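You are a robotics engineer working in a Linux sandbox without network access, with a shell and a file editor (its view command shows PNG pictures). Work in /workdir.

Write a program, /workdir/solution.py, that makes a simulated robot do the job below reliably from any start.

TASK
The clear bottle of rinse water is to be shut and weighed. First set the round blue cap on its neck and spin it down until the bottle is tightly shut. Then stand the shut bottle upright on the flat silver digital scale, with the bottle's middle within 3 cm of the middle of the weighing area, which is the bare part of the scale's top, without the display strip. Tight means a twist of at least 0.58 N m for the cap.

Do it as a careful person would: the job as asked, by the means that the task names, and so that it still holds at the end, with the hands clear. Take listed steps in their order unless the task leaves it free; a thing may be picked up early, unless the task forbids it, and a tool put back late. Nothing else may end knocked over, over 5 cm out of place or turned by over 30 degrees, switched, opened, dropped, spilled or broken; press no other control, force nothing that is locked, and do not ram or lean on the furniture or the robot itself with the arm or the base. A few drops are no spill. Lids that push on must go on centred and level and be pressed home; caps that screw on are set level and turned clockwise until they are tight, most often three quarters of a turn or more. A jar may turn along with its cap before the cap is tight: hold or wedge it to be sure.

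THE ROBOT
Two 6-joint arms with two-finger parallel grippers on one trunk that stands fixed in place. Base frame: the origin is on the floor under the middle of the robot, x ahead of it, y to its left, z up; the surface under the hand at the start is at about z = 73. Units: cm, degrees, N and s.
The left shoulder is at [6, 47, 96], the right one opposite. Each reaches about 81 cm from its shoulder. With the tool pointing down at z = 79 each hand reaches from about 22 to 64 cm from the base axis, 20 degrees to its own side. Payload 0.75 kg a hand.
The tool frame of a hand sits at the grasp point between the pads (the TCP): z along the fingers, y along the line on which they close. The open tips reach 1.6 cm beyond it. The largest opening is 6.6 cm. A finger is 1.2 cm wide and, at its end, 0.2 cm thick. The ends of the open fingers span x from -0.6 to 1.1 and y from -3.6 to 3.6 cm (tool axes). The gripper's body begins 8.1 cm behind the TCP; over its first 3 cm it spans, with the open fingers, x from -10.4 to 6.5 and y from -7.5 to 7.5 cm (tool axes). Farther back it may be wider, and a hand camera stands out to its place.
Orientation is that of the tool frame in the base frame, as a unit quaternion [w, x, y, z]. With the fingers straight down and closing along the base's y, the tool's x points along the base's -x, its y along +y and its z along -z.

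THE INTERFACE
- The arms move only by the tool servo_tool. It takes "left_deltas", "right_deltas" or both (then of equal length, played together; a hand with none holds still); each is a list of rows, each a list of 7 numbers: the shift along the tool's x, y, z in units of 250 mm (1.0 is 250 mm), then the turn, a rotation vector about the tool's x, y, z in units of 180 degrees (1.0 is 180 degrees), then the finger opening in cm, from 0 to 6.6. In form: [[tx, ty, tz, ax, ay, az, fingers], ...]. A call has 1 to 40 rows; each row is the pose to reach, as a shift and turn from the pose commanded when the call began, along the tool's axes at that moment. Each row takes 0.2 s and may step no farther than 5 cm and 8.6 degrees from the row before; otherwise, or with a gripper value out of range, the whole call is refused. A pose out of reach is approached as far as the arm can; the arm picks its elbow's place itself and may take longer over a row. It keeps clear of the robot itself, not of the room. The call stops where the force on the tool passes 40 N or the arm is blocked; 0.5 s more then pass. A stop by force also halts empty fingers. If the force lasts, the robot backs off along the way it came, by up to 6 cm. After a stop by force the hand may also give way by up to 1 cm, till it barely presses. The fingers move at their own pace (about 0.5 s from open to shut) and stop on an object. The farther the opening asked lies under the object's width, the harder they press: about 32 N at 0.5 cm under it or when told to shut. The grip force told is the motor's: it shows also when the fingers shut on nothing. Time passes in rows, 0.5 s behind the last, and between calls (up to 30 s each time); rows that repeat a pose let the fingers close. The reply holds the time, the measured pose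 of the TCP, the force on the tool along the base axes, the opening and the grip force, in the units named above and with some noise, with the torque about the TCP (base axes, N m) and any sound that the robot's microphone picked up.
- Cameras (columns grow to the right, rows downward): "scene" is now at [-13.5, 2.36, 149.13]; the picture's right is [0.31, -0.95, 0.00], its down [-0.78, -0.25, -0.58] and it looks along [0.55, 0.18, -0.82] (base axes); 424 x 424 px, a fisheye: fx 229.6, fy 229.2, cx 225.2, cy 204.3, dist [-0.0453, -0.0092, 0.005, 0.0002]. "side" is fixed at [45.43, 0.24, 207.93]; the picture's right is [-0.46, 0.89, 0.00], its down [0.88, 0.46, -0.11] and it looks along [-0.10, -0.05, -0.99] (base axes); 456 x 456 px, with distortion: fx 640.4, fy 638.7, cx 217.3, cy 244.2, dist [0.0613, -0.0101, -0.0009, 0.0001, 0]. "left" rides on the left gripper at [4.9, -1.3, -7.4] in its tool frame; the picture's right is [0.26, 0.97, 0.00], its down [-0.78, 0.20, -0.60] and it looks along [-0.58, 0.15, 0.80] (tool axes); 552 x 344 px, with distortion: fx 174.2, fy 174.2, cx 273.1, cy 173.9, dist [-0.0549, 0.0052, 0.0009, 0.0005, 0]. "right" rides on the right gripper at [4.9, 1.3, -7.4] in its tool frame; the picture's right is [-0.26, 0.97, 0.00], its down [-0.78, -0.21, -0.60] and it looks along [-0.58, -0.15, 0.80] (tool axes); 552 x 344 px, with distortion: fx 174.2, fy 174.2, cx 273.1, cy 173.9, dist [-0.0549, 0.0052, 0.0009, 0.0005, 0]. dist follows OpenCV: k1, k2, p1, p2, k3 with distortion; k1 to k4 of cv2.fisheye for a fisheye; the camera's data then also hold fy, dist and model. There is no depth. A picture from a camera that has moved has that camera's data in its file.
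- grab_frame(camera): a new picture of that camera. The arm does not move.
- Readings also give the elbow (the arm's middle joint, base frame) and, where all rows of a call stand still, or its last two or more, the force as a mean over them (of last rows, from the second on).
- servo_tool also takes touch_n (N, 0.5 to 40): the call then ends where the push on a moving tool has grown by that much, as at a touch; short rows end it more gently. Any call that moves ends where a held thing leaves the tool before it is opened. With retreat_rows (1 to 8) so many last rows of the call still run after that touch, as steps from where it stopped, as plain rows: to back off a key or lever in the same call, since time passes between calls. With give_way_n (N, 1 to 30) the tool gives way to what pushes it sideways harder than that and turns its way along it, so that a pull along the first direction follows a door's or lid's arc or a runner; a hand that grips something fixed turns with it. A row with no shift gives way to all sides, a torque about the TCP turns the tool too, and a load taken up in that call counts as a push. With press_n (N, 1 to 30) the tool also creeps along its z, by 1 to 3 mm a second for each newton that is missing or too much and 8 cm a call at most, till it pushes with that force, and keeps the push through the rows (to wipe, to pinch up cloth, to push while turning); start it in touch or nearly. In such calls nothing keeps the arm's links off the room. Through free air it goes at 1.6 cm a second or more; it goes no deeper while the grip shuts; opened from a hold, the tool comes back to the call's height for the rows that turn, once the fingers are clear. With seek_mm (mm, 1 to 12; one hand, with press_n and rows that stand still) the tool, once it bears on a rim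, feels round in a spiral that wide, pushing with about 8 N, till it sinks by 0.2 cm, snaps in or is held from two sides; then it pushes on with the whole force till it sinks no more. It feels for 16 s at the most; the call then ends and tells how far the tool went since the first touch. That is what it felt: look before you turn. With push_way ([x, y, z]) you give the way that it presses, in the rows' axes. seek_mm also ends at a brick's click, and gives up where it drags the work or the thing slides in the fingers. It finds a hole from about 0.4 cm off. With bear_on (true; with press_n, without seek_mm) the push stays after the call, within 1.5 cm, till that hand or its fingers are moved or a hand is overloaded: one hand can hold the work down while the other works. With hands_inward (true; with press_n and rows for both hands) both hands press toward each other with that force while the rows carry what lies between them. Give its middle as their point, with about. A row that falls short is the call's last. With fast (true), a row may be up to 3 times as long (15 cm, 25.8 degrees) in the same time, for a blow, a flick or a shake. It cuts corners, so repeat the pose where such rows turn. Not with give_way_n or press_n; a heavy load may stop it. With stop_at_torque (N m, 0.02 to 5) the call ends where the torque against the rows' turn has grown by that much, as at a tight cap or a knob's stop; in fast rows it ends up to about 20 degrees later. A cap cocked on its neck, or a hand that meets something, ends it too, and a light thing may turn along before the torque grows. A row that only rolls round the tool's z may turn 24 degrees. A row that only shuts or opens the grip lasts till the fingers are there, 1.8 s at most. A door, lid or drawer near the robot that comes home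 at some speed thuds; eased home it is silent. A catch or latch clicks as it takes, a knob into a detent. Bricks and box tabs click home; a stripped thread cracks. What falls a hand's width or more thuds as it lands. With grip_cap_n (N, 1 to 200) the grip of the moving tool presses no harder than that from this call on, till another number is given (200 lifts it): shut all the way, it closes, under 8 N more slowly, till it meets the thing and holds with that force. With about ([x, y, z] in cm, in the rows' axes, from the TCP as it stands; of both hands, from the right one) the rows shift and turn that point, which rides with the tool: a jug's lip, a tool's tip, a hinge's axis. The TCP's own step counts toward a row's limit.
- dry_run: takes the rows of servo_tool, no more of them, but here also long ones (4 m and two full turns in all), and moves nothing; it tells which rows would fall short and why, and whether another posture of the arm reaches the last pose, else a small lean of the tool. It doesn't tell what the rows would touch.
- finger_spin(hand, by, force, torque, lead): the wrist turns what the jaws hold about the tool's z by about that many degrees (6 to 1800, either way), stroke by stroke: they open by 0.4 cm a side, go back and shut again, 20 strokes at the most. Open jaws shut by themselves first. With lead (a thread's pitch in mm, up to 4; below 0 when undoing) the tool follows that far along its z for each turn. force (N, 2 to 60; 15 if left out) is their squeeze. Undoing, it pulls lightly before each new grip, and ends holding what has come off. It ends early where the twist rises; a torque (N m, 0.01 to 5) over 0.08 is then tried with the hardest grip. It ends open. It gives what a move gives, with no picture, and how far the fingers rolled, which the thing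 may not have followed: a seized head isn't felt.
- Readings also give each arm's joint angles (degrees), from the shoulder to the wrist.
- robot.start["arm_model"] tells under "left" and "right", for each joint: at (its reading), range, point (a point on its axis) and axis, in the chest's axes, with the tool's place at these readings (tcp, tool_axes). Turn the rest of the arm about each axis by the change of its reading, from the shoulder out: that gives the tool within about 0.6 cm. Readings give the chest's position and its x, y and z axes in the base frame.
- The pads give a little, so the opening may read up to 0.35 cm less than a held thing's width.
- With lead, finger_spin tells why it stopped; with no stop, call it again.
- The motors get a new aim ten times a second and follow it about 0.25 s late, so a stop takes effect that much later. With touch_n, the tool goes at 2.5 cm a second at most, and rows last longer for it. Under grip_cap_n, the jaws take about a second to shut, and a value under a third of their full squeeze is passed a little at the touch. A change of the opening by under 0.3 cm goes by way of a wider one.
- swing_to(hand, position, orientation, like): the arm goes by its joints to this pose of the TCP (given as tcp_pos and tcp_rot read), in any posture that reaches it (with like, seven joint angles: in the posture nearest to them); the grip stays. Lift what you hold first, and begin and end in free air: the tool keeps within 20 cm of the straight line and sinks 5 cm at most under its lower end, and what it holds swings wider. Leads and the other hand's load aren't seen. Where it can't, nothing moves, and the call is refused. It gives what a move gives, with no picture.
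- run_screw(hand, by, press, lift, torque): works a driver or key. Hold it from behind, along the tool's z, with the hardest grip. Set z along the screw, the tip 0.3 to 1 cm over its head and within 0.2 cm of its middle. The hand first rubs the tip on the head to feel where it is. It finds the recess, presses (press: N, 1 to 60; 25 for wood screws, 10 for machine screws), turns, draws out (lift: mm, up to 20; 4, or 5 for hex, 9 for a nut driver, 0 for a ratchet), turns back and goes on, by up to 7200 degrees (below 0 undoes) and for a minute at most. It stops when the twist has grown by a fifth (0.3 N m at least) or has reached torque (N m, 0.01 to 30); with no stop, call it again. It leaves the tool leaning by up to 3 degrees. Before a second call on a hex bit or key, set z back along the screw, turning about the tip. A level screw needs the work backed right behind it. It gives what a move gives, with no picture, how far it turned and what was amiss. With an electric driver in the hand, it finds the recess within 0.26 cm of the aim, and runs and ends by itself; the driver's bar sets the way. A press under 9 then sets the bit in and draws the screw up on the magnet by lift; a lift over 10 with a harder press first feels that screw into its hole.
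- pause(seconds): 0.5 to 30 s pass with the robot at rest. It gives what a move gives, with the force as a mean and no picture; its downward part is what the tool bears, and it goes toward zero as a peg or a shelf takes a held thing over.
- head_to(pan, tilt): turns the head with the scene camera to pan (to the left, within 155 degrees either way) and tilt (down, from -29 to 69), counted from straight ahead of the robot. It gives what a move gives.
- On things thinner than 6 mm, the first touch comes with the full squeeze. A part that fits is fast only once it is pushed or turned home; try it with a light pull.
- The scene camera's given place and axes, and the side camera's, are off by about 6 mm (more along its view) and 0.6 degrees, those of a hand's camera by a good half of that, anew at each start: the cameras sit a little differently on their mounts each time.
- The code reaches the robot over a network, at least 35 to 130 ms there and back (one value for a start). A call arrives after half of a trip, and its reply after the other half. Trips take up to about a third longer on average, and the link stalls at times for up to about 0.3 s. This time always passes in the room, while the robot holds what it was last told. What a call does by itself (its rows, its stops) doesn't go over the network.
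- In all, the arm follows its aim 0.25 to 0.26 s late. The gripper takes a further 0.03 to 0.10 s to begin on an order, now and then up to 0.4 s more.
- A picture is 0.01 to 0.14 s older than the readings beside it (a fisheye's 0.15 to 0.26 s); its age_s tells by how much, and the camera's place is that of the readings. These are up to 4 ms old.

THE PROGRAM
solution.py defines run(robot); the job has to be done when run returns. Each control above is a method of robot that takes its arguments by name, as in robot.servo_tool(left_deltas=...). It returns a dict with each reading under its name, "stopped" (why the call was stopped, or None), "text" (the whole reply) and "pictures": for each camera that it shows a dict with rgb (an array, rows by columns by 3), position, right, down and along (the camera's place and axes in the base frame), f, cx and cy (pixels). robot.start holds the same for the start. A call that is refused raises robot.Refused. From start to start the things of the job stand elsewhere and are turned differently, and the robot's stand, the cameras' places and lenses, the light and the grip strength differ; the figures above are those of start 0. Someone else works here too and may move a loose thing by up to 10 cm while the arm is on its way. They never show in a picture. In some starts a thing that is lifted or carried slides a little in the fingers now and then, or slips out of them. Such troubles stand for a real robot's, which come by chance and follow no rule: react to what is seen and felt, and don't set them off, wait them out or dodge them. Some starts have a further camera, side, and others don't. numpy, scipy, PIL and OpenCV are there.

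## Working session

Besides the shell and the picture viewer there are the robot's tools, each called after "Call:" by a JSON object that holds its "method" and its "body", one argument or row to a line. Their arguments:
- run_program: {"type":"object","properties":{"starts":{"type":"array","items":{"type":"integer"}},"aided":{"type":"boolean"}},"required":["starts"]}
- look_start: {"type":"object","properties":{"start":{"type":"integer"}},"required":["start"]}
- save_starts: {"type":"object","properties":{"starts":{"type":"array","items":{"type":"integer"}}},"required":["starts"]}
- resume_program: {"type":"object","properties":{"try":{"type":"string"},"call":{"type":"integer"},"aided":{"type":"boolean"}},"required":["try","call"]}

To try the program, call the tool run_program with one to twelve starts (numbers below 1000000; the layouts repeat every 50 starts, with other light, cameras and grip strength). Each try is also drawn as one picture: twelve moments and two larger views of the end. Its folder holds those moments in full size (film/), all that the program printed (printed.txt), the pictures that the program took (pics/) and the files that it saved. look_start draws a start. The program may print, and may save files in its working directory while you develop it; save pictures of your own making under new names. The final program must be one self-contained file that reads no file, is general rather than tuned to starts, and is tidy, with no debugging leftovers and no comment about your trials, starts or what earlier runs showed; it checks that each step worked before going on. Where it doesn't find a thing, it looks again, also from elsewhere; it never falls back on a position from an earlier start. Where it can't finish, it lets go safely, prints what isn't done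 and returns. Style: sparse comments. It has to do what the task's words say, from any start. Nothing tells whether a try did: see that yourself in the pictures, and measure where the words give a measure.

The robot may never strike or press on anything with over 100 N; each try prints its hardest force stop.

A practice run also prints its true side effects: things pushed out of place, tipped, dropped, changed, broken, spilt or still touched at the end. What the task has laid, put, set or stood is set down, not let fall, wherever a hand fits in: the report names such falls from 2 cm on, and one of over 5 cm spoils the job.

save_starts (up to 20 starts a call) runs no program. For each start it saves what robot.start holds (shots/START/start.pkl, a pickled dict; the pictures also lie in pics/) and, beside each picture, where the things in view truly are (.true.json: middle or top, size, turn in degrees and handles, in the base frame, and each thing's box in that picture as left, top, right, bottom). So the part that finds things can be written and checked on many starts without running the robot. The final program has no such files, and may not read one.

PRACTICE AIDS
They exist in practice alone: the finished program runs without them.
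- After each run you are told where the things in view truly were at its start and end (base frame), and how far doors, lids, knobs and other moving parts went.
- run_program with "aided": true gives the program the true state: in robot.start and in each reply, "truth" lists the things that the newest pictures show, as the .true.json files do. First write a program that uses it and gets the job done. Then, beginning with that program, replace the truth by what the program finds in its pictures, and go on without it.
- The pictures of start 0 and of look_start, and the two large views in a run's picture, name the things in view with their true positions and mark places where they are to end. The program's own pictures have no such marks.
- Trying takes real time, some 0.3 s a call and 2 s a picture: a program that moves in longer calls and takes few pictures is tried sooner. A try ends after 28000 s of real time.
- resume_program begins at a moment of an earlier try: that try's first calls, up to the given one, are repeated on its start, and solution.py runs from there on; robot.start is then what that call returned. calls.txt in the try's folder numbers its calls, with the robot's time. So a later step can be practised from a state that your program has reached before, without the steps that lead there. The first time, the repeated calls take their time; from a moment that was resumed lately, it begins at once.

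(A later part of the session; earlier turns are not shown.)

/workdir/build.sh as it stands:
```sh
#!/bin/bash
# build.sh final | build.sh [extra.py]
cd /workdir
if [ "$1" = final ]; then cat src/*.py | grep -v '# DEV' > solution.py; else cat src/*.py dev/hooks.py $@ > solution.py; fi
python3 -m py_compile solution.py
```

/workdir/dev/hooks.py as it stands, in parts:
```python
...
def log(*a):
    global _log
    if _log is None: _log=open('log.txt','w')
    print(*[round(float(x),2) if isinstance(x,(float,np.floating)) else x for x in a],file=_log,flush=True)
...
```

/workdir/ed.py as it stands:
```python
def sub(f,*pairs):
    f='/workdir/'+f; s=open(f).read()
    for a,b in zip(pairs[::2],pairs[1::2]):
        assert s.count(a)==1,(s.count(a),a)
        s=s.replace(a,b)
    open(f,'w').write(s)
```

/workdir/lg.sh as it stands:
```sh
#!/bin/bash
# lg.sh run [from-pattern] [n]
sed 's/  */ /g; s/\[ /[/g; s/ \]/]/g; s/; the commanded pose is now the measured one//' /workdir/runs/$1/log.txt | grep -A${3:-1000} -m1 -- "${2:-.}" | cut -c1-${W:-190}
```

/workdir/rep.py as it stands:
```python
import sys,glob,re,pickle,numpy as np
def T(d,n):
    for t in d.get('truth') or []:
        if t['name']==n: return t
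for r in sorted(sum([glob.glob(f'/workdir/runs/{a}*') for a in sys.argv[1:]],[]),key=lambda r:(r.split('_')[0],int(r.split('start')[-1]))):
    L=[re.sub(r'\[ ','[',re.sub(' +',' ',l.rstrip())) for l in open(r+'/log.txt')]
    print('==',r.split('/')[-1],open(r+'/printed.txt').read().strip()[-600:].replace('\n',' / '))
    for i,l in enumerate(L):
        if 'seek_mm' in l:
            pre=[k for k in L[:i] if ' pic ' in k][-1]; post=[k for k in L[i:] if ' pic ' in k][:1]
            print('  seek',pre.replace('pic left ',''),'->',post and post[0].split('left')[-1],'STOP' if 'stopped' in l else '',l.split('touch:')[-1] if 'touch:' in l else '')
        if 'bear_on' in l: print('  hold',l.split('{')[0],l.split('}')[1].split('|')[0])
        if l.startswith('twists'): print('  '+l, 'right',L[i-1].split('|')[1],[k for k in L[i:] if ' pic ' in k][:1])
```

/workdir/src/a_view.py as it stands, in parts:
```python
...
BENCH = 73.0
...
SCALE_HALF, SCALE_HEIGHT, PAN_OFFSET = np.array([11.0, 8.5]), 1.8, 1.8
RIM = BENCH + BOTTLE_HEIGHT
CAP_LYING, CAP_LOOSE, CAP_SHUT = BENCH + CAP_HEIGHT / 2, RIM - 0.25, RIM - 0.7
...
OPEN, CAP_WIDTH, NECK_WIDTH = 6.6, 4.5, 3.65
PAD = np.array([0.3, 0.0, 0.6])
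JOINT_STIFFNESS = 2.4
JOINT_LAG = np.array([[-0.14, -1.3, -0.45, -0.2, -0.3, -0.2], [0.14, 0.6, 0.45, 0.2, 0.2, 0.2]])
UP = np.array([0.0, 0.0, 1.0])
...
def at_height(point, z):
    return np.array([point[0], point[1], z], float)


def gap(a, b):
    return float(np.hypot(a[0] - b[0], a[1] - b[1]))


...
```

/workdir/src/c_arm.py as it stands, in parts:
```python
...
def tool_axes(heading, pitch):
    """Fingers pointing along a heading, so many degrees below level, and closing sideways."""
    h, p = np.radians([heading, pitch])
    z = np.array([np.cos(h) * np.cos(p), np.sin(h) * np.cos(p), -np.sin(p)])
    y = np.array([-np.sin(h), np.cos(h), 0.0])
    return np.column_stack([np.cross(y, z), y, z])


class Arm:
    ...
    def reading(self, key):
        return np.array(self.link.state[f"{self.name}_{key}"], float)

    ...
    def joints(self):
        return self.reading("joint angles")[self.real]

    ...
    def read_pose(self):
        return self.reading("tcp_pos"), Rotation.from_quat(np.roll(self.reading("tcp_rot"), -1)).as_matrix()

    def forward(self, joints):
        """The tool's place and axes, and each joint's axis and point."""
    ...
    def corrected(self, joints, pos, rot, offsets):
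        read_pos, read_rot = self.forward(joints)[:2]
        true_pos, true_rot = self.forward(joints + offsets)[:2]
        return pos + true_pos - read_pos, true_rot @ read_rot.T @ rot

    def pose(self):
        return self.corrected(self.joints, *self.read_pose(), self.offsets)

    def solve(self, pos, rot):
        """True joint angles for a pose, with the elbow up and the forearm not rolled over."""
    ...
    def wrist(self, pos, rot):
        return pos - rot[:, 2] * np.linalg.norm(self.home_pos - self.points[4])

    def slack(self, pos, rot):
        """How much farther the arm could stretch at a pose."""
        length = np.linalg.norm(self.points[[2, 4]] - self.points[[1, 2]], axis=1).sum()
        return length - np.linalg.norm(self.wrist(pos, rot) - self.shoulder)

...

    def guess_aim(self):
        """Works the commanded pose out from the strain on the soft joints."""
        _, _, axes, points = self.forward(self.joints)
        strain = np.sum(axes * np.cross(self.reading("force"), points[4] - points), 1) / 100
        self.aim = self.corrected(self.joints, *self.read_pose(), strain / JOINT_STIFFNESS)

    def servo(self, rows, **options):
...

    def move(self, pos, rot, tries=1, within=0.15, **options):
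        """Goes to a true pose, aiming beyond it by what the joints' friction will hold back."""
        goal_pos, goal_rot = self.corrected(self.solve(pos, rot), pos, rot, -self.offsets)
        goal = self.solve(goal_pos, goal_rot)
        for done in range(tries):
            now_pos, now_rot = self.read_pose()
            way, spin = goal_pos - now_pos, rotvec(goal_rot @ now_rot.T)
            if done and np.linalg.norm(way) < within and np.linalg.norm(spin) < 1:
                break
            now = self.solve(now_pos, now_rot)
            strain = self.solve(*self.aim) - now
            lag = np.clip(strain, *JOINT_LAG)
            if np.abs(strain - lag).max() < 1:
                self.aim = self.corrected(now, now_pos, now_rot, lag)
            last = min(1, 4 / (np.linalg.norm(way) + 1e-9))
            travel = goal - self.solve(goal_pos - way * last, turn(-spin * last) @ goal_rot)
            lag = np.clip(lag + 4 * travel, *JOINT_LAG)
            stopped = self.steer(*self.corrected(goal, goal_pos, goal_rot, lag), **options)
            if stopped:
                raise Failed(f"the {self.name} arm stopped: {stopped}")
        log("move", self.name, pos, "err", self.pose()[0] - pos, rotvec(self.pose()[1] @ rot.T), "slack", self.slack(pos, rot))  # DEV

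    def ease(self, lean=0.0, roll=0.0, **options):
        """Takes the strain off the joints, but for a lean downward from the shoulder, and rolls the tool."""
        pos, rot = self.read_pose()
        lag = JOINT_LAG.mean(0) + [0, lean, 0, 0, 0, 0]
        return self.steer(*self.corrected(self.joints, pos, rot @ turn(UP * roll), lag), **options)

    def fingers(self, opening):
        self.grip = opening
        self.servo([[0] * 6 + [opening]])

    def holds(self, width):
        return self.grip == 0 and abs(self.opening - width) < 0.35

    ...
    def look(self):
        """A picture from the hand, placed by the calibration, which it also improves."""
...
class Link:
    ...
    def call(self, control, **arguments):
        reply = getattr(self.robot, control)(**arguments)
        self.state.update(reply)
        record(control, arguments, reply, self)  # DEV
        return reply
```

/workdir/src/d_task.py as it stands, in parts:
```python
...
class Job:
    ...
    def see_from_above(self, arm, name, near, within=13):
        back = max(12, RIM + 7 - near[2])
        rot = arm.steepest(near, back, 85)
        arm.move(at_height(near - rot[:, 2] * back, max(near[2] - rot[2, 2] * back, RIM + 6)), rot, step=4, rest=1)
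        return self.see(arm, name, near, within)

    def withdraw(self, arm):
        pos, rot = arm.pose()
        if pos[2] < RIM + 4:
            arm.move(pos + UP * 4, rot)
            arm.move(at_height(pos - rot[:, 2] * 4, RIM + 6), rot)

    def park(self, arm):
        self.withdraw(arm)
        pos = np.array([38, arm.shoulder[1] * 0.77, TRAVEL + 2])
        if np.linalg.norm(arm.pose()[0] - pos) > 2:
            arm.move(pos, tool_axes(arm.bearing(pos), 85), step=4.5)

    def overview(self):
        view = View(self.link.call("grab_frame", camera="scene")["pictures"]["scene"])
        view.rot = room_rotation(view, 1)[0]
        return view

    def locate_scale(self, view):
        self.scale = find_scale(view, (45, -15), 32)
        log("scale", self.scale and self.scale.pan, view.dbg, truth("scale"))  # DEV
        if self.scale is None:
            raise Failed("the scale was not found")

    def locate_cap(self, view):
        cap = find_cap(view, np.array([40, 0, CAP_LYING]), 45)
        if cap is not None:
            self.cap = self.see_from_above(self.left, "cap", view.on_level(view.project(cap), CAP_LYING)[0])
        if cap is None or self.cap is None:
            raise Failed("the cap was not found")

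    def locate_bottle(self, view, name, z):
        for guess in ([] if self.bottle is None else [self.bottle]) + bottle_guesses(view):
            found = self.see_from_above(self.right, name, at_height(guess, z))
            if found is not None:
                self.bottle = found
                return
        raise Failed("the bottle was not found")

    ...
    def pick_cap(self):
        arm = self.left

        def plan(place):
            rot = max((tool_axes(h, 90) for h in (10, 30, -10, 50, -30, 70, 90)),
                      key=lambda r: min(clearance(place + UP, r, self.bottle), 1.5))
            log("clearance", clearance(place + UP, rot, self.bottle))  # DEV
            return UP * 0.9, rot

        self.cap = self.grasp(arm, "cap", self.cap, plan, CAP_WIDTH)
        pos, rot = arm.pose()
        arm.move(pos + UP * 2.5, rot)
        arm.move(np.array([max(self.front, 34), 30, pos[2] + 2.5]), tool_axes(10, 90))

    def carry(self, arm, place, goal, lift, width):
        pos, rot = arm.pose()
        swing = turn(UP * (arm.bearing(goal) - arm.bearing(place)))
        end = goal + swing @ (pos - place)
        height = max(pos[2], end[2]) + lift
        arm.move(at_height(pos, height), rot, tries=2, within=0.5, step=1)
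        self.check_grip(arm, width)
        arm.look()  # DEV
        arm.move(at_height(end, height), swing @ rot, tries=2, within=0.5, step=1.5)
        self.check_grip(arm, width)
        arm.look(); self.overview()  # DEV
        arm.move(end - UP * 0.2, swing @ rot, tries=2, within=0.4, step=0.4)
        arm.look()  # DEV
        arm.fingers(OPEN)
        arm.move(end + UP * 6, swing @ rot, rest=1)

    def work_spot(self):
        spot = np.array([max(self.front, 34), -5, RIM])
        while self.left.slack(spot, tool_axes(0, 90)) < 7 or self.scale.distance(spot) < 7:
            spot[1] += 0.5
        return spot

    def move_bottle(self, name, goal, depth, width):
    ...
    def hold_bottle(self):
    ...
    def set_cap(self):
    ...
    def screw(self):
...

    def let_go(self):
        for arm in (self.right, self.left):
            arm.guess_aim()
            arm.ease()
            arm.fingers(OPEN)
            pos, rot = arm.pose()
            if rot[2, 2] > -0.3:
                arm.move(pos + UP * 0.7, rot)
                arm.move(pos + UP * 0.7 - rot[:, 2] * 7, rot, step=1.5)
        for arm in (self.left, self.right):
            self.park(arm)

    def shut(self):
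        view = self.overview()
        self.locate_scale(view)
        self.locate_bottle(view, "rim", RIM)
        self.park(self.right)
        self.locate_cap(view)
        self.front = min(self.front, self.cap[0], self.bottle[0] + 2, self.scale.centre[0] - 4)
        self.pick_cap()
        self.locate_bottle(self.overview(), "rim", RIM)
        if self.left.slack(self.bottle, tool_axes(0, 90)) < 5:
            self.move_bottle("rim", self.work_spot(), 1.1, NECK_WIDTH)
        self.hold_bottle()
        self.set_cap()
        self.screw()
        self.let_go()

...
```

Call:
{"method": "run_program", "body": {
  "starts": [0,1,2,3],
  "aided": true
}}

```text
start 0: the program crashed; ended at 55 s after 46 calls; force stops 0; side effects: water bottle is still touched; water bottle/cap is still touched; picture: runs/012_start0/film.png
truly, at the start (base frame, cm): lab bottle middle [45.5, -5.5, 79.8], turned -32.0 degrees; digital scale pan top [49.3, -24.2, 74.8], turned -90.0 degrees; cap middle [44.0, 13.0, 74.3], turned -90.0 degrees; digital scale tare button middle [38.9, -29.7, 74.9], slid to -0.0 (shut 0.0, open 0.2); digital scale middle [47.5, -24.2, 73.9], turned -90.0 degrees; glass tube middle [65.0, -14.0, 78.8], turned -90.0 degrees; hex key middle [64.0, 6.8, 73.2], turned -70.0 degrees; glass tube middle [65.0, -6.8, 78.8], turned -90.0 degrees; blue tube stand middle [65.0, -14.2, 75.5], turned -90.0 degrees; reject pot middle [66.5, -38.2, 77.3], turned -90.0 degrees; glass tube middle [80.5, -23.5, 95.5], turned -90.0 degrees; glass tube middle [80.5, -26.3, 95.5], turned -90.0 degrees; glass tube middle [80.5, -20.7, 95.5], turned -90.0 degrees; glass tube middle [80.5, -29.2, 95.5], turned -90.0 degrees; glass tube middle [80.5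, -17.8, 95.5], turned -90.0 degrees; glass tube middle [80.5, -32.0, 95.5], turned -90.0 degrees
truly, at the end (base frame, cm): lab bottle middle [44.2, 10.9, 79.8], turned -21.0 degrees; digital scale pan top [49.3, -24.2, 74.8], turned -90.0 degrees; cap middle [43.7, 29.9, 77.3], turned -91.0 degrees; hex key middle [64.0, 6.8, 73.2], turned -70.0 degrees; lint-free wipe middle [67.5, 28.7, 73.1], its own corners [[60.2, 36.6, 73.1], [59.8, 21.9, 73.2], [74.5, 21.1, 73.1], [74.9, 35.8, 73.1]], 100% lying open; glass tube middle [65.0, -6.8, 78.8], turned -90.0 degrees; glass tube middle [65.0, -14.0, 78.8], turned -90.0 degrees; pipette comb middle [65.0, 54.0, 81.5], turned -90.0 degrees; blue tube stand middle [65.0, -14.2, 75.5], turned -90.0 degrees; digital scale middle [47.5, -24.2, 73.9], turned -90.0 degrees; far left machine door middle [36.8, 40.5, 40.7], turned to 0.0 degrees (shut 0.0, open 100.0); glass tube middle [80.3, 10.2, 101.0], turned -90.0 degrees; glass tube middle [80.3, 7.4, 101.0], turned -90.0 degrees; glass tube middle [80.3, 4.5, 101.0], turned -90.0 degrees; glass tube middle [80.3, 1.7, 101.0], turned -90.0 degrees; glass tube middle [80.3, -1.1, 101.0], turned -90.0 degrees
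truly, parts that move: digital scale tare button slides from 0 (shut) to 2 (open) mm: -0 at the start, -0 to -0 on the way, -0 at the end; main switch turns from 0 (shut) to 90 (open) degrees: 90 at the start, 90 to 90 on the way, 90 at the end; swap button slides from 0 (shut) to 4 (open) mm: -0 at the start, -0 to -0 on the way, -0 at the end; middle left machine door turns from 0 (shut) to 100 (open) degrees: 0 at the start, 0 to 0 on the way, 0 at the end; far left machine door turns from 0 (shut) to 100 (open) degrees: 0 at the start, 0 to 0 on the way, 0 at the end
Traceback (most recent call last):
  File "solution.py", line 920, in run
    job.shut()
    ~~~~~~~~^^
  File "solution.py", line 898, in shut
    self.hold_bottle()
    ~~~~~~~~~~~~~~~~^^
  File "solution.py", line 807, in hold_bottle
    self.grip_shoulder()
    ~~~~~~~~~~~~~~~~~~^^
  File "solution.py", line 813, in grip_shoulder
    arm.servo([[0] * 6 + [OPEN]] * 8 + [[0] * 7] * 3, press_n=10, push_way=[1, 0, 0], bear_on=True)
    ~~~~~~~~~^^^^^^^^^^^^^^^^^^^^^^^^^^^^^^^^^^^^^^^^^^^^^^^^^^^^^^^^^^^^^^^^^^^^^^^^^^^^^^^^^^^^^^
  File "solution.py", line 491, in servo
    reply = self.link.call("servo_tool", **{f"{self.name}_deltas": rows.tolist()}, **options)
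  File "solution.py", line 640, in call
    record(control, arguments, reply, self)  # DEV
    ~~~~~~^^^^^^^^^^^^^^^^^^^^^^^^^^^^^^^^^
  File "solution.py", line 944, in record
    o={k:(np.round(v,2).tolist() if not isinstance(v,str) else v) for k,v in args.items() if 'deltas' not in k}
          ~~~~~~~~^^^^^
numpy._core._exceptions._UFuncOutputCastingError: Cannot cast ufunc 'multiply' output from dtype('float64') to dtype('bool') with casting rule 'same_kind'

start 1: the program crashed; ended at 40 s after 28 calls; force stops 0; side effects: water bottle is still touched; water bottle/cap is still touched; picture: runs/012_start1/film.png
truly, at the start (base frame, cm): lab bottle middle [34.4, 2.5, 79.8], turned 99.0 degrees; digital scale pan top [48.3, -21.0, 74.8], turned -90.0 degrees; digital scale tare button middle [37.9, -26.5, 74.9], slid to -0.0 (shut 0.0, open 0.2); cap middle [39.0, 13.0, 74.3], turned -90.0 degrees; digital scale middle [46.5, -21.0, 73.9], turned -90.0 degrees; glass tube middle [64.0, -10.8, 78.8], turned -90.0 degrees; lint-free wipe middle [62.5, 28.7, 73.1], its own corners [[55.2, 36.6, 73.1], [54.8, 21.8, 73.2], [69.5, 21.1, 73.1], [69.9, 35.8, 73.1]], 100% lying open; glass tube middle [75.3, 10.2, 101.0], turned -90.0 degrees; hex key middle [63.0, 10.0, 73.2], turned -70.0 degrees; glass tube middle [75.3, 7.4, 101.0], turned -90.0 degrees; glass tube middle [64.0, -3.6, 78.8], turned -90.0 degrees; blue tube stand middle [64.0, -11.0, 75.5], turned -90.0 degrees; glass tube middle [75.3, 4.5, 101.0], turned -90.0 degrees; glass tube middle [75.5, -20.7, 95.5], turned -90.0 degrees; glass tube middle [75.5, -17.8, 95.5], turned -90.0 degrees; glass tube middle [75.5, -23.5, 95.5], turned -90.0 degrees
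truly, at the end (base frame, cm): lab bottle middle [34.6, 2.9, 79.8], turned 98.0 degrees; digital scale pan top [48.3, -21.0, 74.8], turned -90.0 degrees; cap middle [36.6, 29.7, 77.3], turned -129.0 degrees; lint-free wipe middle [62.5, 28.7, 73.1], its own corners [[55.2, 36.6, 73.1], [54.8, 21.8, 73.2], [69.5, 21.1, 73.1], [69.9, 35.8, 73.1]], 100% lying open; digital scale middle [46.5, -21.0, 73.9], turned -90.0 degrees; hex key middle [63.0, 10.0, 73.2], turned -70.0 degrees; glass tube middle [64.0, -3.6, 78.8], turned -90.0 degrees; glass tube middle [64.0, -10.8, 78.8], turned -90.0 degrees; blue tube stand middle [64.0, -11.0, 75.5], turned -90.0 degrees; pipette comb middle [60.0, 54.0, 81.5], turned -90.0 degrees; far left machine door middle [31.8, 40.5, 40.7], turned to 0.0 degrees (shut 0.0, open 100.0); middle left machine door middle [31.8, -6.0, 40.7], turned to 0.0 degrees (shut 0.0, open 100.0); glass tube middle [75.3, 1.7, 101.0], turned -90.0 degrees; glass tube middle [75.3, 4.5, 101.0], turned -90.0 degrees
truly, parts that move: digital scale tare button slides from 0 (shut) to 2 (open) mm: -0 at the start, -0 to -0 on the way, -0 at the end; main switch turns from 0 (shut) to 90 (open) degrees: 90 at the start, 90 to 90 on the way, 90 at the end; middle left machine door turns from 0 (shut) to 100 (open) degrees: 0 at the start, 0 to 0 on the way, 0 at the end; far left machine door turns from 0 (shut) to 100 (open) degrees: 0 at the start, 0 to 0 on the way, 0 at the end
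Traceback (most recent call last):
  File "solution.py", line 920, in run
    job.shut()
    ~~~~~~~~^^
  File "solution.py", line 898, in shut
    self.hold_bottle()
    ~~~~~~~~~~~~~~~~^^
  File "solution.py", line 807, in hold_bottle
    self.grip_shoulder()
    ~~~~~~~~~~~~~~~~~~^^
  File "solution.py", line 813, in grip_shoulder
    arm.servo([[0] * 6 + [OPEN]] * 8 + [[0] * 7] * 3, press_n=10, push_way=[1, 0, 0], bear_on=True)
    ~~~~~~~~~^^^^^^^^^^^^^^^^^^^^^^^^^^^^^^^^^^^^^^^^^^^^^^^^^^^^^^^^^^^^^^^^^^^^^^^^^^^^^^^^^^^^^^
  File "solution.py", line 491, in servo
    reply = self.link.call("servo_tool", **{f"{self.name}_deltas": rows.tolist()}, **options)
  File "solution.py", line 640, in call
    record(control, arguments, reply, self)  # DEV
    ~~~~~~^^^^^^^^^^^^^^^^^^^^^^^^^^^^^^^^^
  File "solution.py", line 944, in record
    o={k:(np.round(v,2).tolist() if not isinstance(v,str) else v) for k,v in args.items() if 'deltas' not in k}
          ~~~~~~~~^^^^^
numpy._core._exceptions._UFuncOutputCastingError: Cannot cast ufunc 'multiply' output from dtype('float64') to dtype('bool') with casting rule 'same_kind'

start 2: the program ran to its end; ended at 33 s after 30 calls; force stops 0; side effects: water bottle is still touched; water bottle/cap is still touched; picture: runs/012_start2/film.png
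truly, at the start (base frame, cm): lab bottle middle [43.5, -16.3, 79.8], turned 104.0 degrees; digital scale pan top [39.3, -30.6, 74.8], turned -90.0 degrees; cap middle [34.0, 13.0, 74.3], turned -90.0 degrees; hex key middle [54.0, 0.4, 73.2], turned -70.0 degrees; glass tube middle [55.0, -13.2, 78.8], turned -90.0 degrees; digital scale tare button middle [28.9, -36.1, 74.9], slid to -0.0 (shut 0.0, open 0.2); digital scale middle [37.5, -30.6, 73.9], turned -90.0 degrees; glass tube middle [55.0, -20.4, 78.8], turned -90.0 degrees; glass tube middle [70.3, 1.7, 101.0], turned -90.0 degrees; glass tube middle [70.3, -1.1, 101.0], turned -90.0 degrees; glass tube middle [70.3, 4.5, 101.0], turned -90.0 degrees; glass tube middle [70.3, -4.0, 101.0], turned -90.0 degrees; glass tube middle [70.3, 7.4, 101.0], turned -90.0 degrees; glass tube middle [70.3, -6.8, 101.0], turned -90.0 degrees; glass tube middle [70.3, 10.2, 101.0], turned -90.0 degrees; glass tube middle [70.5, -32.0, 95.5], turned -90.0 degrees
truly, at the end (base frame, cm): lab bottle middle [43.6, -16.3, 79.8], turned 104.0 degrees; digital scale pan top [39.3, -30.6, 74.8], turned -90.0 degrees; cap middle [33.9, 29.6, 77.2], turned -90.0 degrees; glass tube middle [55.0, -13.2, 78.8], turned -90.0 degrees; glass tube middle [55.0, -20.4, 78.8], turned -90.0 degrees; blue tube stand middle [55.0, -20.6, 75.5], turned -90.0 degrees; digital scale middle [37.5, -30.6, 73.9], turned -90.0 degrees; hex key middle [54.0, 0.4, 73.2], turned -70.0 degrees; lint-free wipe middle [57.5, 28.7, 73.1], its own corners [[50.2, 36.6, 73.1], [49.8, 21.9, 73.2], [64.5, 21.1, 73.1], [64.9, 35.8, 73.1]], 100% lying open; digital scale tare button middle [28.9, -36.1, 74.9], slid to -0.0 (shut 0.0, open 0.2);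 glass tube middle [70.5, -15.0, 95.5], turned -90.0 degrees; reject pot middle [56.5, -44.6, 77.3], turned -90.0 degrees; glass tube middle [70.3, -6.8, 101.0], turned -90.0 degrees; pipette comb middle [55.0, 54.0, 81.5], turned -90.0 degrees; glass tube middle [70.3, -4.0, 101.0], turned -90.0 degrees; glass tube middle [70.3, -1.1, 101.0], turned -90.0 degrees
truly, parts that move: digital scale tare button slides from 0 (shut) to 2 (open) mm: -0 at the start, -0 to -0 on the way, -0 at the end; main switch turns from 0 (shut) to 90 (open) degrees: 90 at the start, 90 to 90 on the way, 90 at the end
the right hand has no proper hold

start 3: the program ran to its end; ended at 40 s after 36 calls; force stops 0; side effects: water bottle/cap is still touched; picture: runs/012_start3/film.png
truly, at the start (base frame, cm): lab bottle middle [52.0, -5.4, 79.8], turned -111.0 degrees; digital scale pan top [45.4, -26.0, 74.8], turned -90.0 degrees; cap middle [44.0, 8.0, 74.3], turned -90.0 degrees; digital scale tare button middle [35.0, -31.5, 74.9], slid to -0.0 (shut 0.0, open 0.2); digital scale middle [43.6, -26.0, 73.9], turned -90.0 degrees; glass tube middle [61.1, -15.8, 78.8], turned -90.0 degrees; glass tube middle [61.1, -8.6, 78.8], turned -90.0 degrees; hex key middle [60.1, 5.0, 73.2], turned -70.0 degrees; blue tube stand middle [61.1, -16.0, 75.5], turned -90.0 degrees
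truly, at the end (base frame, cm): lab bottle middle [48.2, -0.6, 79.8], turned -100.0 degrees; digital scale pan top [45.4, -26.0, 74.8], turned -90.0 degrees; cap middle [39.6, 29.8, 77.5], turned -90.0 degrees; hex key middle [60.1, 5.0, 73.2], turned -70.0 degrees; glass tube middle [61.1, -8.6, 78.8], turned -90.0 degrees; glass tube middle [61.1, -15.8, 78.8], turned -90.0 degrees; blue tube stand middle [61.1, -16.0, 75.5], turned -90.0 degrees; lint-free wipe middle [67.5, 23.7, 73.1], its own corners [[60.2, 31.6, 73.1], [59.8, 16.8, 73.2], [74.5, 16.1, 73.1], [74.9, 30.8, 73.1]], 100% lying open; pipette comb middle [65.0, 49.0, 81.5], turned -90.0 degrees; digital scale middle [43.6, -26.0, 73.9], turned -90.0 degrees; glass tube middle [80.3, 5.2, 101.0], turned -90.0 degrees; glass tube middle [80.3, -0.5, 101.0], turned -90.0 degrees; glass tube middle [80.3, -3.3, 101.0], turned -90.0 degrees; far left machine door middle [36.8, 35.5, 40.7], turned to 0.0 degrees (shut 0.0, open 100.0); glass tube middle [80.3, -6.2, 101.0], turned -90.0 degrees; digital scale tare button middle [35.0, -31.5, 74.9], slid to -0.0 (shut 0.0, open 0.2)
truly, parts that move: digital scale tare button slides from 0 (shut) to 2 (open) mm: -0 at the start, -0 to -0 on the way, -0 at the end; feed button slides from 0 (shut) to 4 (open) mm: -0 at the start, -0 to -0 on the way, -0 at the end; middle left machine door turns from 0 (shut) to 100 (open) degrees: 0 at the start, 0 to 0 on the way, 0 at the end; far left machine door turns from 0 (shut) to 100 (open) degrees: 0 at the start, 0 to 0 on the way, 0 at the end
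the right arm stopped: stopped in row 10 (right hand): the held thing left the tool; the commanded pose is now the measured one
```

```bash
cd /workdir && python3 rep.py 012
```

```text
== 012_start2 the right hand has no proper hold
== 012_start3 the right arm stopped: stopped in row 10 (right hand): the held thing left the tool; the commanded pose is now the measured one
```

```bash
cd /workdir && sed -i "s/(np.round(v,2).tolist() if not isinstance(v,str) else v)/v/" dev/hooks.py; ./lg.sh 012_start2 "#19" | grep -v "^note\|^see"; ./lg.sh 012_start3 "#28" | grep -v "^note\|^see"
```

```text
#19 pic scene T[34.0, 29.5, 77.1] y-90.0 t0 T[43.5, -16.3, 79.8] y104.0 t0
 #20 t24.6 r [43.79 -17.34 98.46] j6 1.2 F [-16.0, -13.9, -6.2] Mz 0.07 w 6.59 0.1 | 4.48 -0.04 -7.4 
move right [43.76 -17.37 98.55] err [0.03 0.04 -0.1] [-0.27 -0.1 0.28] slack 9.19
#21 pic right T[34.0, 29.6, 77.1] y-90.0 t0 T[43.5, -16.3, 79.8] y104.0 t0
 #22 t26.6 r [44.7 -16.57 91.27] j6 0.8 F [14.0, 13.9, -1.7] Mz -0.03 w 6.59 0.1 | 4.48 -0.04 -5.9 
move right [44.6 -16.58 91.67] err [0.11 0. -0.4] [-0.25 0.38 0.28] slack 15.89
#23 pic right T[33.9, 29.6, 77.1] y-90.0 t0 T[43.5, -16.3, 79.8] y104.0 t0
 #24 t28.2 r [44.71 -16.69 89.51] j6 1.7 F [3.3, 1.7, 6.8] Mz -0.04 w 6.59 0.0 | 4.48 -0.02 -6.5 
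 #25 t29.0 r [44.57 -16.66 88.82] j6 1.3 F [-14.5, -10.1, -0.1] Mz 0.06 w 6.59 0.1 | 4.48 -0.02 -6.9 
move right [44.73 -16.63 89.17] err [-0.16 -0.04 -0.34] [-0.35 0.33 0.09] slack 16.56
 #26 t30.5 r [44.76 -16.59 86.06] j6 0.8 F [1.9, 3.1, 6.5] Mz -0.02 w 6.59 0.0 | 4.48 -0.06 -6.5 
move right [44.73 -16.63 86.17] err [0.03 0.04 -0.11] [0.19 0.3 0.04] slack 17.28
 #27 t32.0 r [44.79 -16.59 86.03] j6 0.8 F [-4.1, -1.0, 5.5] Mz 0.0 w 4.0 32.1 | 4.48 -0.01 -5.6 
#28 pic left T[33.9, 29.6, 77.2] y-90.0 t0 T[43.6, -16.3, 79.8] y104.0 t0
#29 pic right T[33.9, 29.6, 77.2] y-90.0 t0 T[43.6, -16.3, 79.8] y104.0 t0
#30 pic scene T[33.9, 29.6, 77.2] y-90.0 t0 T[43.6, -16.3, 79.8] y104.0 t0
 #28 t33.4 r [51.49 -5.58 85.88] j6 -3.1 F [-2.2, -2.9, -2.0] Mz 0.01 w 6.59 0.0 | 4.48 -0.02 -6.6 
move right [51.44 -5.39 86.17] err [0.06 -0.19 -0.29] [-0.34 0.12 -0.26] slack 6.76
 #29 t34.9 r [51.47 -5.42 86.12] j6 -2.8 F [-1.3, -3.4, 0.7] Mz -0.02 w 3.75 33.3 | 4.48 -0.01 -6.4 
 #30 t35.9 r [51.3 -5.57 86.41] j6 -2.8 F [-4.7, -4.4, -10.4] Mz 0.04 w 3.75 33.1 | 4.48 0.0 -5.7 
 #31 t36.7 r [51.36 -5.48 86.47] j6 -3.0 F [15.6, 15.2, -9.7] Mz 0.04 w 3.75 33.3 | 4.48 -0.05 -6.0 
move right [51.47 -5.42 87.42] err [-0.1 -0.07 -0.94] [-0.51 0.81 0.02] slack 6.61
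#32 pic right T[39.6, 29.8, 77.4] y-90.0 t1 T[52.0, -5.4, 80.2] y-110.0 t1
 #33 t39.5 r [44.23 3.52 89.3] j6 -2.9 F [9.7, 12.4, 1.6] Mz 0.08 w 0.0 25.6 | 4.48 -0.04 -0.1 stopped in row 10 (right hand): the held thing left the tool
#34 pic left T[39.6, 29.8, 77.5] y-90.0 t1 T[48.2, -0.6, 79.8] y-100.0 t0
#35 pic right T[39.6, 29.8, 77.5] y-90.0 t1 T[48.2, -0.6, 79.8] y-100.0 t0
#36 pic scene T[39.6, 29.8, 77.5] y-90.0 t1 T[48.2, -0.6, 79.8] y-100.0 t0
```

```bash
cd /workdir && python3 - <<'EOF'
from ed import sub
sub('src/c_arm.py','''    def guess_aim(self):
        """Works the commanded pose out from the strain on the soft joints."""
        _, _, axes, points = self.forward(self.joints)
        strain = np.sum(axes * np.cross(self.reading("force"), points[4] - points), 1) / 100
        self.aim = self.corrected(self.joints, *self.read_pose(), strain / JOINT_STIFFNESS)
''','''    def strain(self, joints, force):
        """How far the soft joints fall behind their aim under a force on the wrist."""
        _, _, axes, points = self.forward(joints)
        return np.sum(axes * np.cross(force, points[4] - points), 1) / 100 / JOINT_STIFFNESS

    def guess_aim(self):
        self.aim = self.corrected(self.joints, *self.read_pose(), self.strain(self.joints, self.reading("force")))
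''','''            strain = self.solve(*self.aim) - now
            lag = np.clip(strain, *JOINT_LAG)
            if np.abs(strain - lag).max() < 1:''','''            behind = self.solve(*self.aim) - now
            lag = np.clip(behind, *band)
            if np.abs(behind - lag).max() < 1:''','lag + 4 * travel, *JOINT_LAG','lag + 4 * travel, *band',
'''        goal = self.solve(goal_pos, goal_rot)
''','''        goal = self.solve(goal_pos, goal_rot)
        band = JOINT_LAG + self.strain(goal, -UP * load)
''','tries=1, within=0.15, **options','tries=1, within=0.15, load=0.0, **options')
sub('src/a_view.py','JOINT_STIFFNESS =','BOTTLE_WEIGHT = 3.5\nJOINT_STIFFNESS =')
sub('src/d_task.py','within=0.5, step=1)','within=0.5, step=1, load=BOTTLE_WEIGHT)','within=0.5, step=1.5)','within=0.5, step=1.5, load=BOTTLE_WEIGHT)','self.work_spot(), 1.1,','self.work_spot(), 0.8,',
'''        arm.move(pos + UP * 2.5, rot)
        arm.move(np.array([max(self.front, 34), 30, pos[2] + 2.5]), tool_axes(10, 90))
''','''        arm.move(pos + UP * 2.5, rot)
        arm.move(self.side_spot() + UP * 3.5, tool_axes(10, 90))

    def side_spot(self):
        return np.array([max(self.front, 34), 30, CAP_LYING])
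''')
s=open('src/d_task.py').read()
s=s[:s.index("    def let_go")]+'''    def release(self, arm):
        if arm.grip < OPEN:
            arm.guess_aim()
            arm.ease()
            arm.fingers(OPEN)
        pos, rot = arm.pose()
        if rot[2, 2] > -0.3 and pos[2] < RIM - 1:
            arm.move(at_height(pos, BENCH + 11), rot)
            arm.move(at_height(pos, BENCH + 11) - rot[:, 2] * 7, rot, step=1.5)

    def clear_hands(self):
        """Frees the bottle and takes both hands away; a cap that is not on it yet stays in the hand."""
        self.release(self.right)
        if self.turned is None and self.left.holds(CAP_WIDTH):
            if gap(self.left.pose()[0], self.side_spot()) > 3:
                self.withdraw(self.left)
                self.left.move(at_height(self.side_spot(), RIM + 5), tool_axes(10, 90))
            self.left.move(self.side_spot() + UP * 3.5, tool_axes(10, 90))
        else:
            self.release(self.left)
            self.park(self.left)
        self.park(self.right)

    def shut(self):
        if self.turned is None:
            if not self.left.holds(CAP_WIDTH):
                view = self.overview()
                self.locate_scale(view)
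                self.locate_bottle(view, "rim", RIM)
                self.park(self.right)
                self.locate_cap(view)
                self.front = min(self.front, self.cap[0], self.bottle[0] + 2, self.scale.centre[0] - 4)
                self.pick_cap()
            self.locate_bottle(self.overview(), "rim", RIM)
            if self.left.slack(self.bottle, tool_axes(0, 90)) < 5:
                self.move_bottle("rim", self.work_spot(), 0.8, NECK_WIDTH)
            self.hold_bottle()
            self.set_cap()
        else:
            self.locate_bottle(self.overview(), "cap", CAP_LOOSE)
            self.hold_bottle()
        self.screw()

    def weigh(self):
        view = self.overview()
        self.locate_scale(view)
        self.locate_bottle(view, "cap", CAP_SHUT)
        self.move_bottle("cap", at_height(self.scale.pan, CAP_SHUT + SCALE_HEIGHT), 0.2, CAP_WIDTH)
        self.see_from_above(self.right, "cap", self.bottle)

    def persist(self, step, tries):
        for _ in range(tries):
            try:
                step()
                return True
            except Failed as trouble:
                print(trouble)
                log("TROUBLE", trouble); self.left.look(); self.right.look(); self.overview()  # DEV
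            finally:
                self.clear_hands()
        return False


def run(robot):
    job = Job(robot)
    job.link.call("head_to", pan=0, tilt=52)
    for arm in (job.left, job.right):
        arm.look()
        job.park(arm)
    job.persist(job.shut, 3) and job.persist(job.weigh, 2)
    job.overview()
'''
open('src/d_task.py','w').write(s)
EOF
cat >> rep.py <<'EOF'
        if l.startswith('TROUBLE'): print('  ',L[i-1][:50],l[:110],[k for k in L[i:] if ' pic ' in k][2:3])
EOF
./build.sh
```

```text
(no output)
```

Call:
{"method": "run_program", "body": {
  "starts": [0,1,2,3],
  "aided": true
}}

```text
start 0: the program crashed; ended at 158 s after 115 calls; force stops 0; side effects: none; picture: runs/013_start0/film.png
truly, at the start (base frame, cm): lab bottle middle [45.5, -5.5, 79.8], turned -32.0 degrees; digital scale pan top [49.3, -24.2, 74.8], turned -90.0 degrees; cap middle [44.0, 13.0, 74.3], turned -90.0 degrees; digital scale tare button middle [38.9, -29.7, 74.9], slid to -0.0 (shut 0.0, open 0.2); digital scale middle [47.5, -24.2, 73.9], turned -90.0 degrees; glass tube middle [65.0, -14.0, 78.8], turned -90.0 degrees; hex key middle [64.0, 6.8, 73.2], turned -70.0 degrees; glass tube middle [65.0, -6.8, 78.8], turned -90.0 degrees; blue tube stand middle [65.0, -14.2, 75.5], turned -90.0 degrees; reject pot middle [66.5, -38.2, 77.3], turned -90.0 degrees; glass tube middle [80.5, -23.5, 95.5], turned -90.0 degrees; glass tube middle [80.5, -26.3, 95.5], turned -90.0 degrees; glass tube middle [80.5, -20.7, 95.5], turned -90.0 degrees; glass tube middle [80.5, -29.2, 95.5], turned -90.0 degrees; glass tube middle [80.5, -17.8, 95.5], turned -90.0 degrees; glass tube middle [80.5, -32.0, 95.5], turned -90.0 degrees
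truly, at the end (base frame, cm): lab bottle middle [44.6, 11.2, 79.8], turned -19.0 degrees; digital scale pan top [49.3, -24.2, 74.8], turned -90.0 degrees; digital scale middle [47.5, -24.2, 73.9], turned -90.0 degrees; glass tube middle [65.0, -14.0, 78.8], turned -90.0 degrees; cap middle [44.6, 11.2, 85.9], turned -100.0 degrees; glass tube middle [65.0, -6.8, 78.8], turned -90.0 degrees; blue tube stand middle [65.0, -14.2, 75.5], turned -90.0 degrees; reject pot middle [66.5, -38.2, 77.3], turned -90.0 degrees; pipette comb middle [65.0, 54.0, 81.5], turned -90.0 degrees; glass tube middle [80.5, -17.8, 95.5], turned -90.0 degrees; glass tube middle [80.5, -20.7, 95.5], turned -90.0 degrees; glass tube middle [80.5, -15.0, 95.5], turned -90.0 degrees; hex key middle [64.0, 6.8, 73.2], turned -70.0 degrees; glass tube middle [80.5, -23.5, 95.5], turned -90.0 degrees; glass tube middle [80.5, -26.3, 95.5], turned -90.0 degrees; lint-free wipe middle [67.5, 28.7, 73.1], its own corners [[60.2, 36.6, 73.1], [59.8, 21.9, 73.2], [74.5, 21.1, 73.1], [74.9, 35.8, 73.1]], 100% lying open
truly, parts that move: digital scale tare button slides from 0 (shut) to 2 (open) mm: -0 at the start, -0 to -0 on the way, -0 at the end; main switch turns from 0 (shut) to 90 (open) degrees: 90 at the start, 90 to 90 on the way, 90 at the end; swap button slides from 0 (shut) to 4 (open) mm: -0 at the start, -0 to -0 on the way, -0 at the end; middle left machine door turns from 0 (shut) to 100 (open) degrees: 0 at the start, 0 to 0 on the way, 0 at the end; far left machine door turns from 0 (shut) to 100 (open) degrees: 0 at the start, 0 to 0 on the way, 0 at the end
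Traceback (most recent call last):
  File "solution.py", line 951, in run
    job.persist(job.shut, 3) and job.persist(job.weigh, 2)
    ~~~~~~~~~~~^^^^^^^^^^^^^
  File "solution.py", line 941, in persist
    self.clear_hands()
    ~~~~~~~~~~~~~~~~^^
  File "solution.py", line 903, in clear_hands
    self.park(self.right)
    ~~~~~~~~~^^^^^^^^^^^^
  File "solution.py", line 690, in park
    arm.move(pos, tool_axes(arm.bearing(pos), 85), step=4.5)
    ~~~~~~~~^^^^^^^^^^^^^^^^^^^^^^^^^^^^^^^^^^^^^^^^^^^^^^^^
  File "solution.py", line 542, in move
    raise Failed(f"the {self.name} arm stopped: {stopped}")
<run_path>.Failed: the right arm stopped: out of reach

start 1: the program ran to its end; ended at 162 s after 122 calls; force stops 0; side effects: none; picture: runs/013_start1/film.png
truly, at the start (base frame, cm): lab bottle middle [34.4, 2.5, 79.8], turned 99.0 degrees; digital scale pan top [48.3, -21.0, 74.8], turned -90.0 degrees; digital scale tare button middle [37.9, -26.5, 74.9], slid to -0.0 (shut 0.0, open 0.2); cap middle [39.0, 13.0, 74.3], turned -90.0 degrees; digital scale middle [46.5, -21.0, 73.9], turned -90.0 degrees; glass tube middle [64.0, -10.8, 78.8], turned -90.0 degrees; lint-free wipe middle [62.5, 28.7, 73.1], its own corners [[55.2, 36.6, 73.1], [54.8, 21.8, 73.2], [69.5, 21.1, 73.1], [69.9, 35.8, 73.1]], 100% lying open; glass tube middle [75.3, 10.2, 101.0], turned -90.0 degrees; hex key middle [63.0, 10.0, 73.2], turned -70.0 degrees; glass tube middle [75.3, 7.4, 101.0], turned -90.0 degrees; glass tube middle [64.0, -3.6, 78.8], turned -90.0 degrees; blue tube stand middle [64.0, -11.0, 75.5], turned -90.0 degrees; glass tube middle [75.3, 4.5, 101.0], turned -90.0 degrees; glass tube middle [75.5, -20.7, 95.5], turned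 -90.0 degrees; glass tube middle [75.5, -17.8, 95.5], turned -90.0 degrees; glass tube middle [75.5, -23.5, 95.5], turned -90.0 degrees
truly, at the end (base frame, cm): lab bottle middle [35.3, 3.1, 79.8], turned 96.0 degrees; digital scale pan top [48.3, -21.0, 74.8], turned -90.0 degrees; digital scale tare button middle [37.9, -26.5, 74.9], slid to -0.0 (shut 0.0, open 0.2); digital scale middle [46.5, -21.0, 73.9], turned -90.0 degrees; pipette comb middle [60.0, 54.0, 81.5], turned -90.0 degrees; reject pot middle [65.5, -35.0, 77.3], turned -90.0 degrees; cap middle [35.3, 3.1, 86.3], turned -64.0 degrees; lint-free wipe middle [62.5, 28.7, 73.1], its own corners [[55.2, 36.6, 73.1], [54.8, 21.8, 73.2], [69.5, 21.1, 73.1], [69.9, 35.8, 73.1]], 100% lying open; feed button middle [60.0, -61.0, 79.8], slid to -0.0 (shut 0.0, open 0.4); glass tube middle [75.5, -32.0, 95.5], turned -90.0 degrees; glass tube middle [75.5, -29.2, 95.5], turned -90.0 degrees; glass tube middle [75.5, -26.4, 95.5], turned -90.0 degrees; glass tube middle [75.5, -23.5, 95.5], turned -90.0 degrees; main switch middle [68.2, -55.5, 80.4], turned to 90.0 degrees (shut 0.0, open 90.0); glass tube middle [64.0, -10.8, 78.8], turned -90.0 degrees; glass tube middle [75.5, -20.7, 95.5], turned -90.0 degrees
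truly, parts that move: digital scale tare button slides from 0 (shut) to 2 (open) mm: -0 at the start, -0 to -0 on the way, -0 at the end; main switch turns from 0 (shut) to 90 (open) degrees: 90 at the start, 90 to 90 on the way, 90 at the end; middle left machine door turns from 0 (shut) to 100 (open) degrees: 0 at the start, 0 to 0 on the way, 0 at the end; far left machine door turns from 0 (shut) to 100 (open) degrees: 0 at the start, 0 to 0 on the way, 0 at the end; feed button slides from 0 (shut) to 4 (open) mm: -0 at the start, -0 to -0 on the way, -0 at the end
the left hand has no proper hold
the left hand has no proper hold
the left hand has no proper hold

start 2: the program ran to its end; ended at 230 s after 162 calls; force stops 0; side effects: none; picture: runs/013_start2/film.png
truly, at the start (base frame, cm): lab bottle middle [43.5, -16.3, 79.8], turned 104.0 degrees; digital scale pan top [39.3, -30.6, 74.8], turned -90.0 degrees; cap middle [34.0, 13.0, 74.3], turned -90.0 degrees; hex key middle [54.0, 0.4, 73.2], turned -70.0 degrees; glass tube middle [55.0, -13.2, 78.8], turned -90.0 degrees; digital scale tare button middle [28.9, -36.1, 74.9], slid to -0.0 (shut 0.0, open 0.2); digital scale middle [37.5, -30.6, 73.9], turned -90.0 degrees; glass tube middle [55.0, -20.4, 78.8], turned -90.0 degrees; glass tube middle [70.3, 1.7, 101.0], turned -90.0 degrees; glass tube middle [70.3, -1.1, 101.0], turned -90.0 degrees; glass tube middle [70.3, 4.5, 101.0], turned -90.0 degrees; glass tube middle [70.3, -4.0, 101.0], turned -90.0 degrees; glass tube middle [70.3, 7.4, 101.0], turned -90.0 degrees; glass tube middle [70.3, -6.8, 101.0], turned -90.0 degrees; glass tube middle [70.3, 10.2, 101.0], turned -90.0 degrees; glass tube middle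 [70.5, -32.0, 95.5], turned -90.0 degrees
truly, at the end (base frame, cm): lab bottle middle [39.2, -30.7, 81.6], turned 101.0 degrees; digital scale pan top [39.3, -30.6, 74.8], turned -90.0 degrees; cap middle [39.2, -30.7, 87.7], turned -137.0 degrees; digital scale middle [37.5, -30.6, 73.9], turned -90.0 degrees; digital scale tare button middle [28.9, -36.1, 74.9], slid to -0.0 (shut 0.0, open 0.2); reject pot middle [56.5, -44.6, 77.3], turned -90.0 degrees; glass tube middle [55.0, -20.4, 78.8], turned -90.0 degrees; pipette comb middle [55.0, 54.0, 81.5], turned -90.0 degrees; reset button middle [55.0, -55.0, 79.8], slid to -0.0 (shut 0.0, open 0.4); lint-free wipe middle [57.5, 28.7, 73.1], its own corners [[50.2, 36.6, 73.1], [49.8, 21.9, 73.2], [64.5, 21.1, 73.1], [64.9, 35.8, 73.1]], 100% lying open; blue tube stand middle [55.0, -20.6, 75.5], turned -90.0 degrees; glass tube middle [70.5, -32.0, 95.5], turned -90.0 degrees; glass tube middle [55.0, -13.2, 78.8], turned -90.0 degrees; glass tube middle [70.5, -29.2, 95.5], turned -90.0 degrees; glass tube middle [70.5, -26.3, 95.5], turned -90.0 degrees; feed button middle [55.0, -61.0, 79.8], slid to -0.0 (shut 0.0, open 0.4)
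truly, parts that move: digital scale tare button slides from 0 (shut) to 2 (open) mm: -0 at the start, -0 to -0 on the way, -0 at the end; main switch turns from 0 (shut) to 90 (open) degrees: 90 at the start, 90 to 90 on the way, 90 at the end; far left machine door turns from 0 (shut) to 100 (open) degrees: 0 at the start, 0 to 0 on the way, 0 at the end; reset button slides from 0 (shut) to 4 (open) mm: -0 at the start, -0 to -0 on the way, -0 at the end; feed button slides from 0 (shut) to 4 (open) mm: -0 at the start, -0 to -0 on the way, -0 at the end
the right arm stopped: stopped in row 12 (right hand): the held thing left the tool; the commanded pose is now the measured one

start 3: the program crashed; ended at 171 s after 122 calls; force stops 0; side effects: water bottle tipped; water bottle was dropped, not set down; picture: runs/013_start3/film.png
truly, at the start (base frame, cm): lab bottle middle [52.0, -5.4, 79.8], turned -111.0 degrees; digital scale pan top [45.4, -26.0, 74.8], turned -90.0 degrees; cap middle [44.0, 8.0, 74.3], turned -90.0 degrees; digital scale tare button middle [35.0, -31.5, 74.9], slid to -0.0 (shut 0.0, open 0.2); digital scale middle [43.6, -26.0, 73.9], turned -90.0 degrees; glass tube middle [61.1, -15.8, 78.8], turned -90.0 degrees; glass tube middle [61.1, -8.6, 78.8], turned -90.0 degrees; hex key middle [60.1, 5.0, 73.2], turned -70.0 degrees; blue tube stand middle [61.1, -16.0, 75.5], turned -90.0 degrees
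truly, at the end (base frame, cm): lab bottle middle [38.6, -20.2, 82.7], turned -116.0 degrees; digital scale pan top [45.4, -26.0, 74.8], turned -90.0 degrees; cap middle [38.1, -20.6, 88.7], turned -126.0 degrees; digital scale middle [43.6, -26.0, 73.9], turned -90.0 degrees; digital scale tare button middle [35.0, -31.5, 74.9], slid to -0.0 (shut 0.0, open 0.2); glass tube middle [61.1, -15.8, 78.8], turned -90.0 degrees; glass tube middle [61.1, -8.6, 78.8], turned -90.0 degrees; blue tube stand middle [61.1, -16.0, 75.5], turned -90.0 degrees; pipette comb middle [65.0, 49.0, 81.5], turned -90.0 degrees; reject pot middle [62.6, -40.0, 77.3], turned -90.0 degrees; hex key middle [60.1, 5.0, 73.2], turned -70.0 degrees; lint-free wipe middle [67.5, 23.7, 73.1], its own corners [[60.2, 31.6, 73.1], [59.8, 16.8, 73.2], [74.5, 16.1, 73.1], [74.9, 30.8, 73.1]], 100% lying open; glass tube middle [80.5, -22.8, 95.5], turned -90.0 degrees; glass tube middle [80.5, -28.5, 95.5], turned -90.0 degrees; glass tube middle [80.3, -11.8, 101.0], turned -90.0 degrees; glass tube middle [80.3, -9.0, 101.0], turned -90.0 degrees
truly, parts that move: digital scale tare button slides from 0 (shut) to 2 (open) mm: -0 at the start, -0 to -0 on the way, -0 at the end; feed button slides from 0 (shut) to 4 (open) mm: -0 at the start, -0 to -0 on the way, -0 at the end; middle left machine door turns from 0 (shut) to 100 (open) degrees: 0 at the start, 0 to 0 on the way, 0 at the end; far left machine door turns from 0 (shut) to 100 (open) degrees: 0 at the start, 0 to 0 on the way, 0 at the end
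Traceback (most recent call last):
  File "solution.py", line 951, in run
    job.persist(job.shut, 3) and job.persist(job.weigh, 2)
    ~~~~~~~~~~~^^^^^^^^^^^^^
  File "solution.py", line 941, in persist
    self.clear_hands()
    ~~~~~~~~~~~~~~~~^^
  File "solution.py", line 903, in clear_hands
    self.park(self.right)
    ~~~~~~~~~^^^^^^^^^^^^
  File "solution.py", line 690, in park
    arm.move(pos, tool_axes(arm.bearing(pos), 85), step=4.5)
    ~~~~~~~~^^^^^^^^^^^^^^^^^^^^^^^^^^^^^^^^^^^^^^^^^^^^^^^^
  File "solution.py", line 542, in move
    raise Failed(f"the {self.name} arm stopped: {stopped}")
<run_path>.Failed: the right arm stopped: out of reach
```

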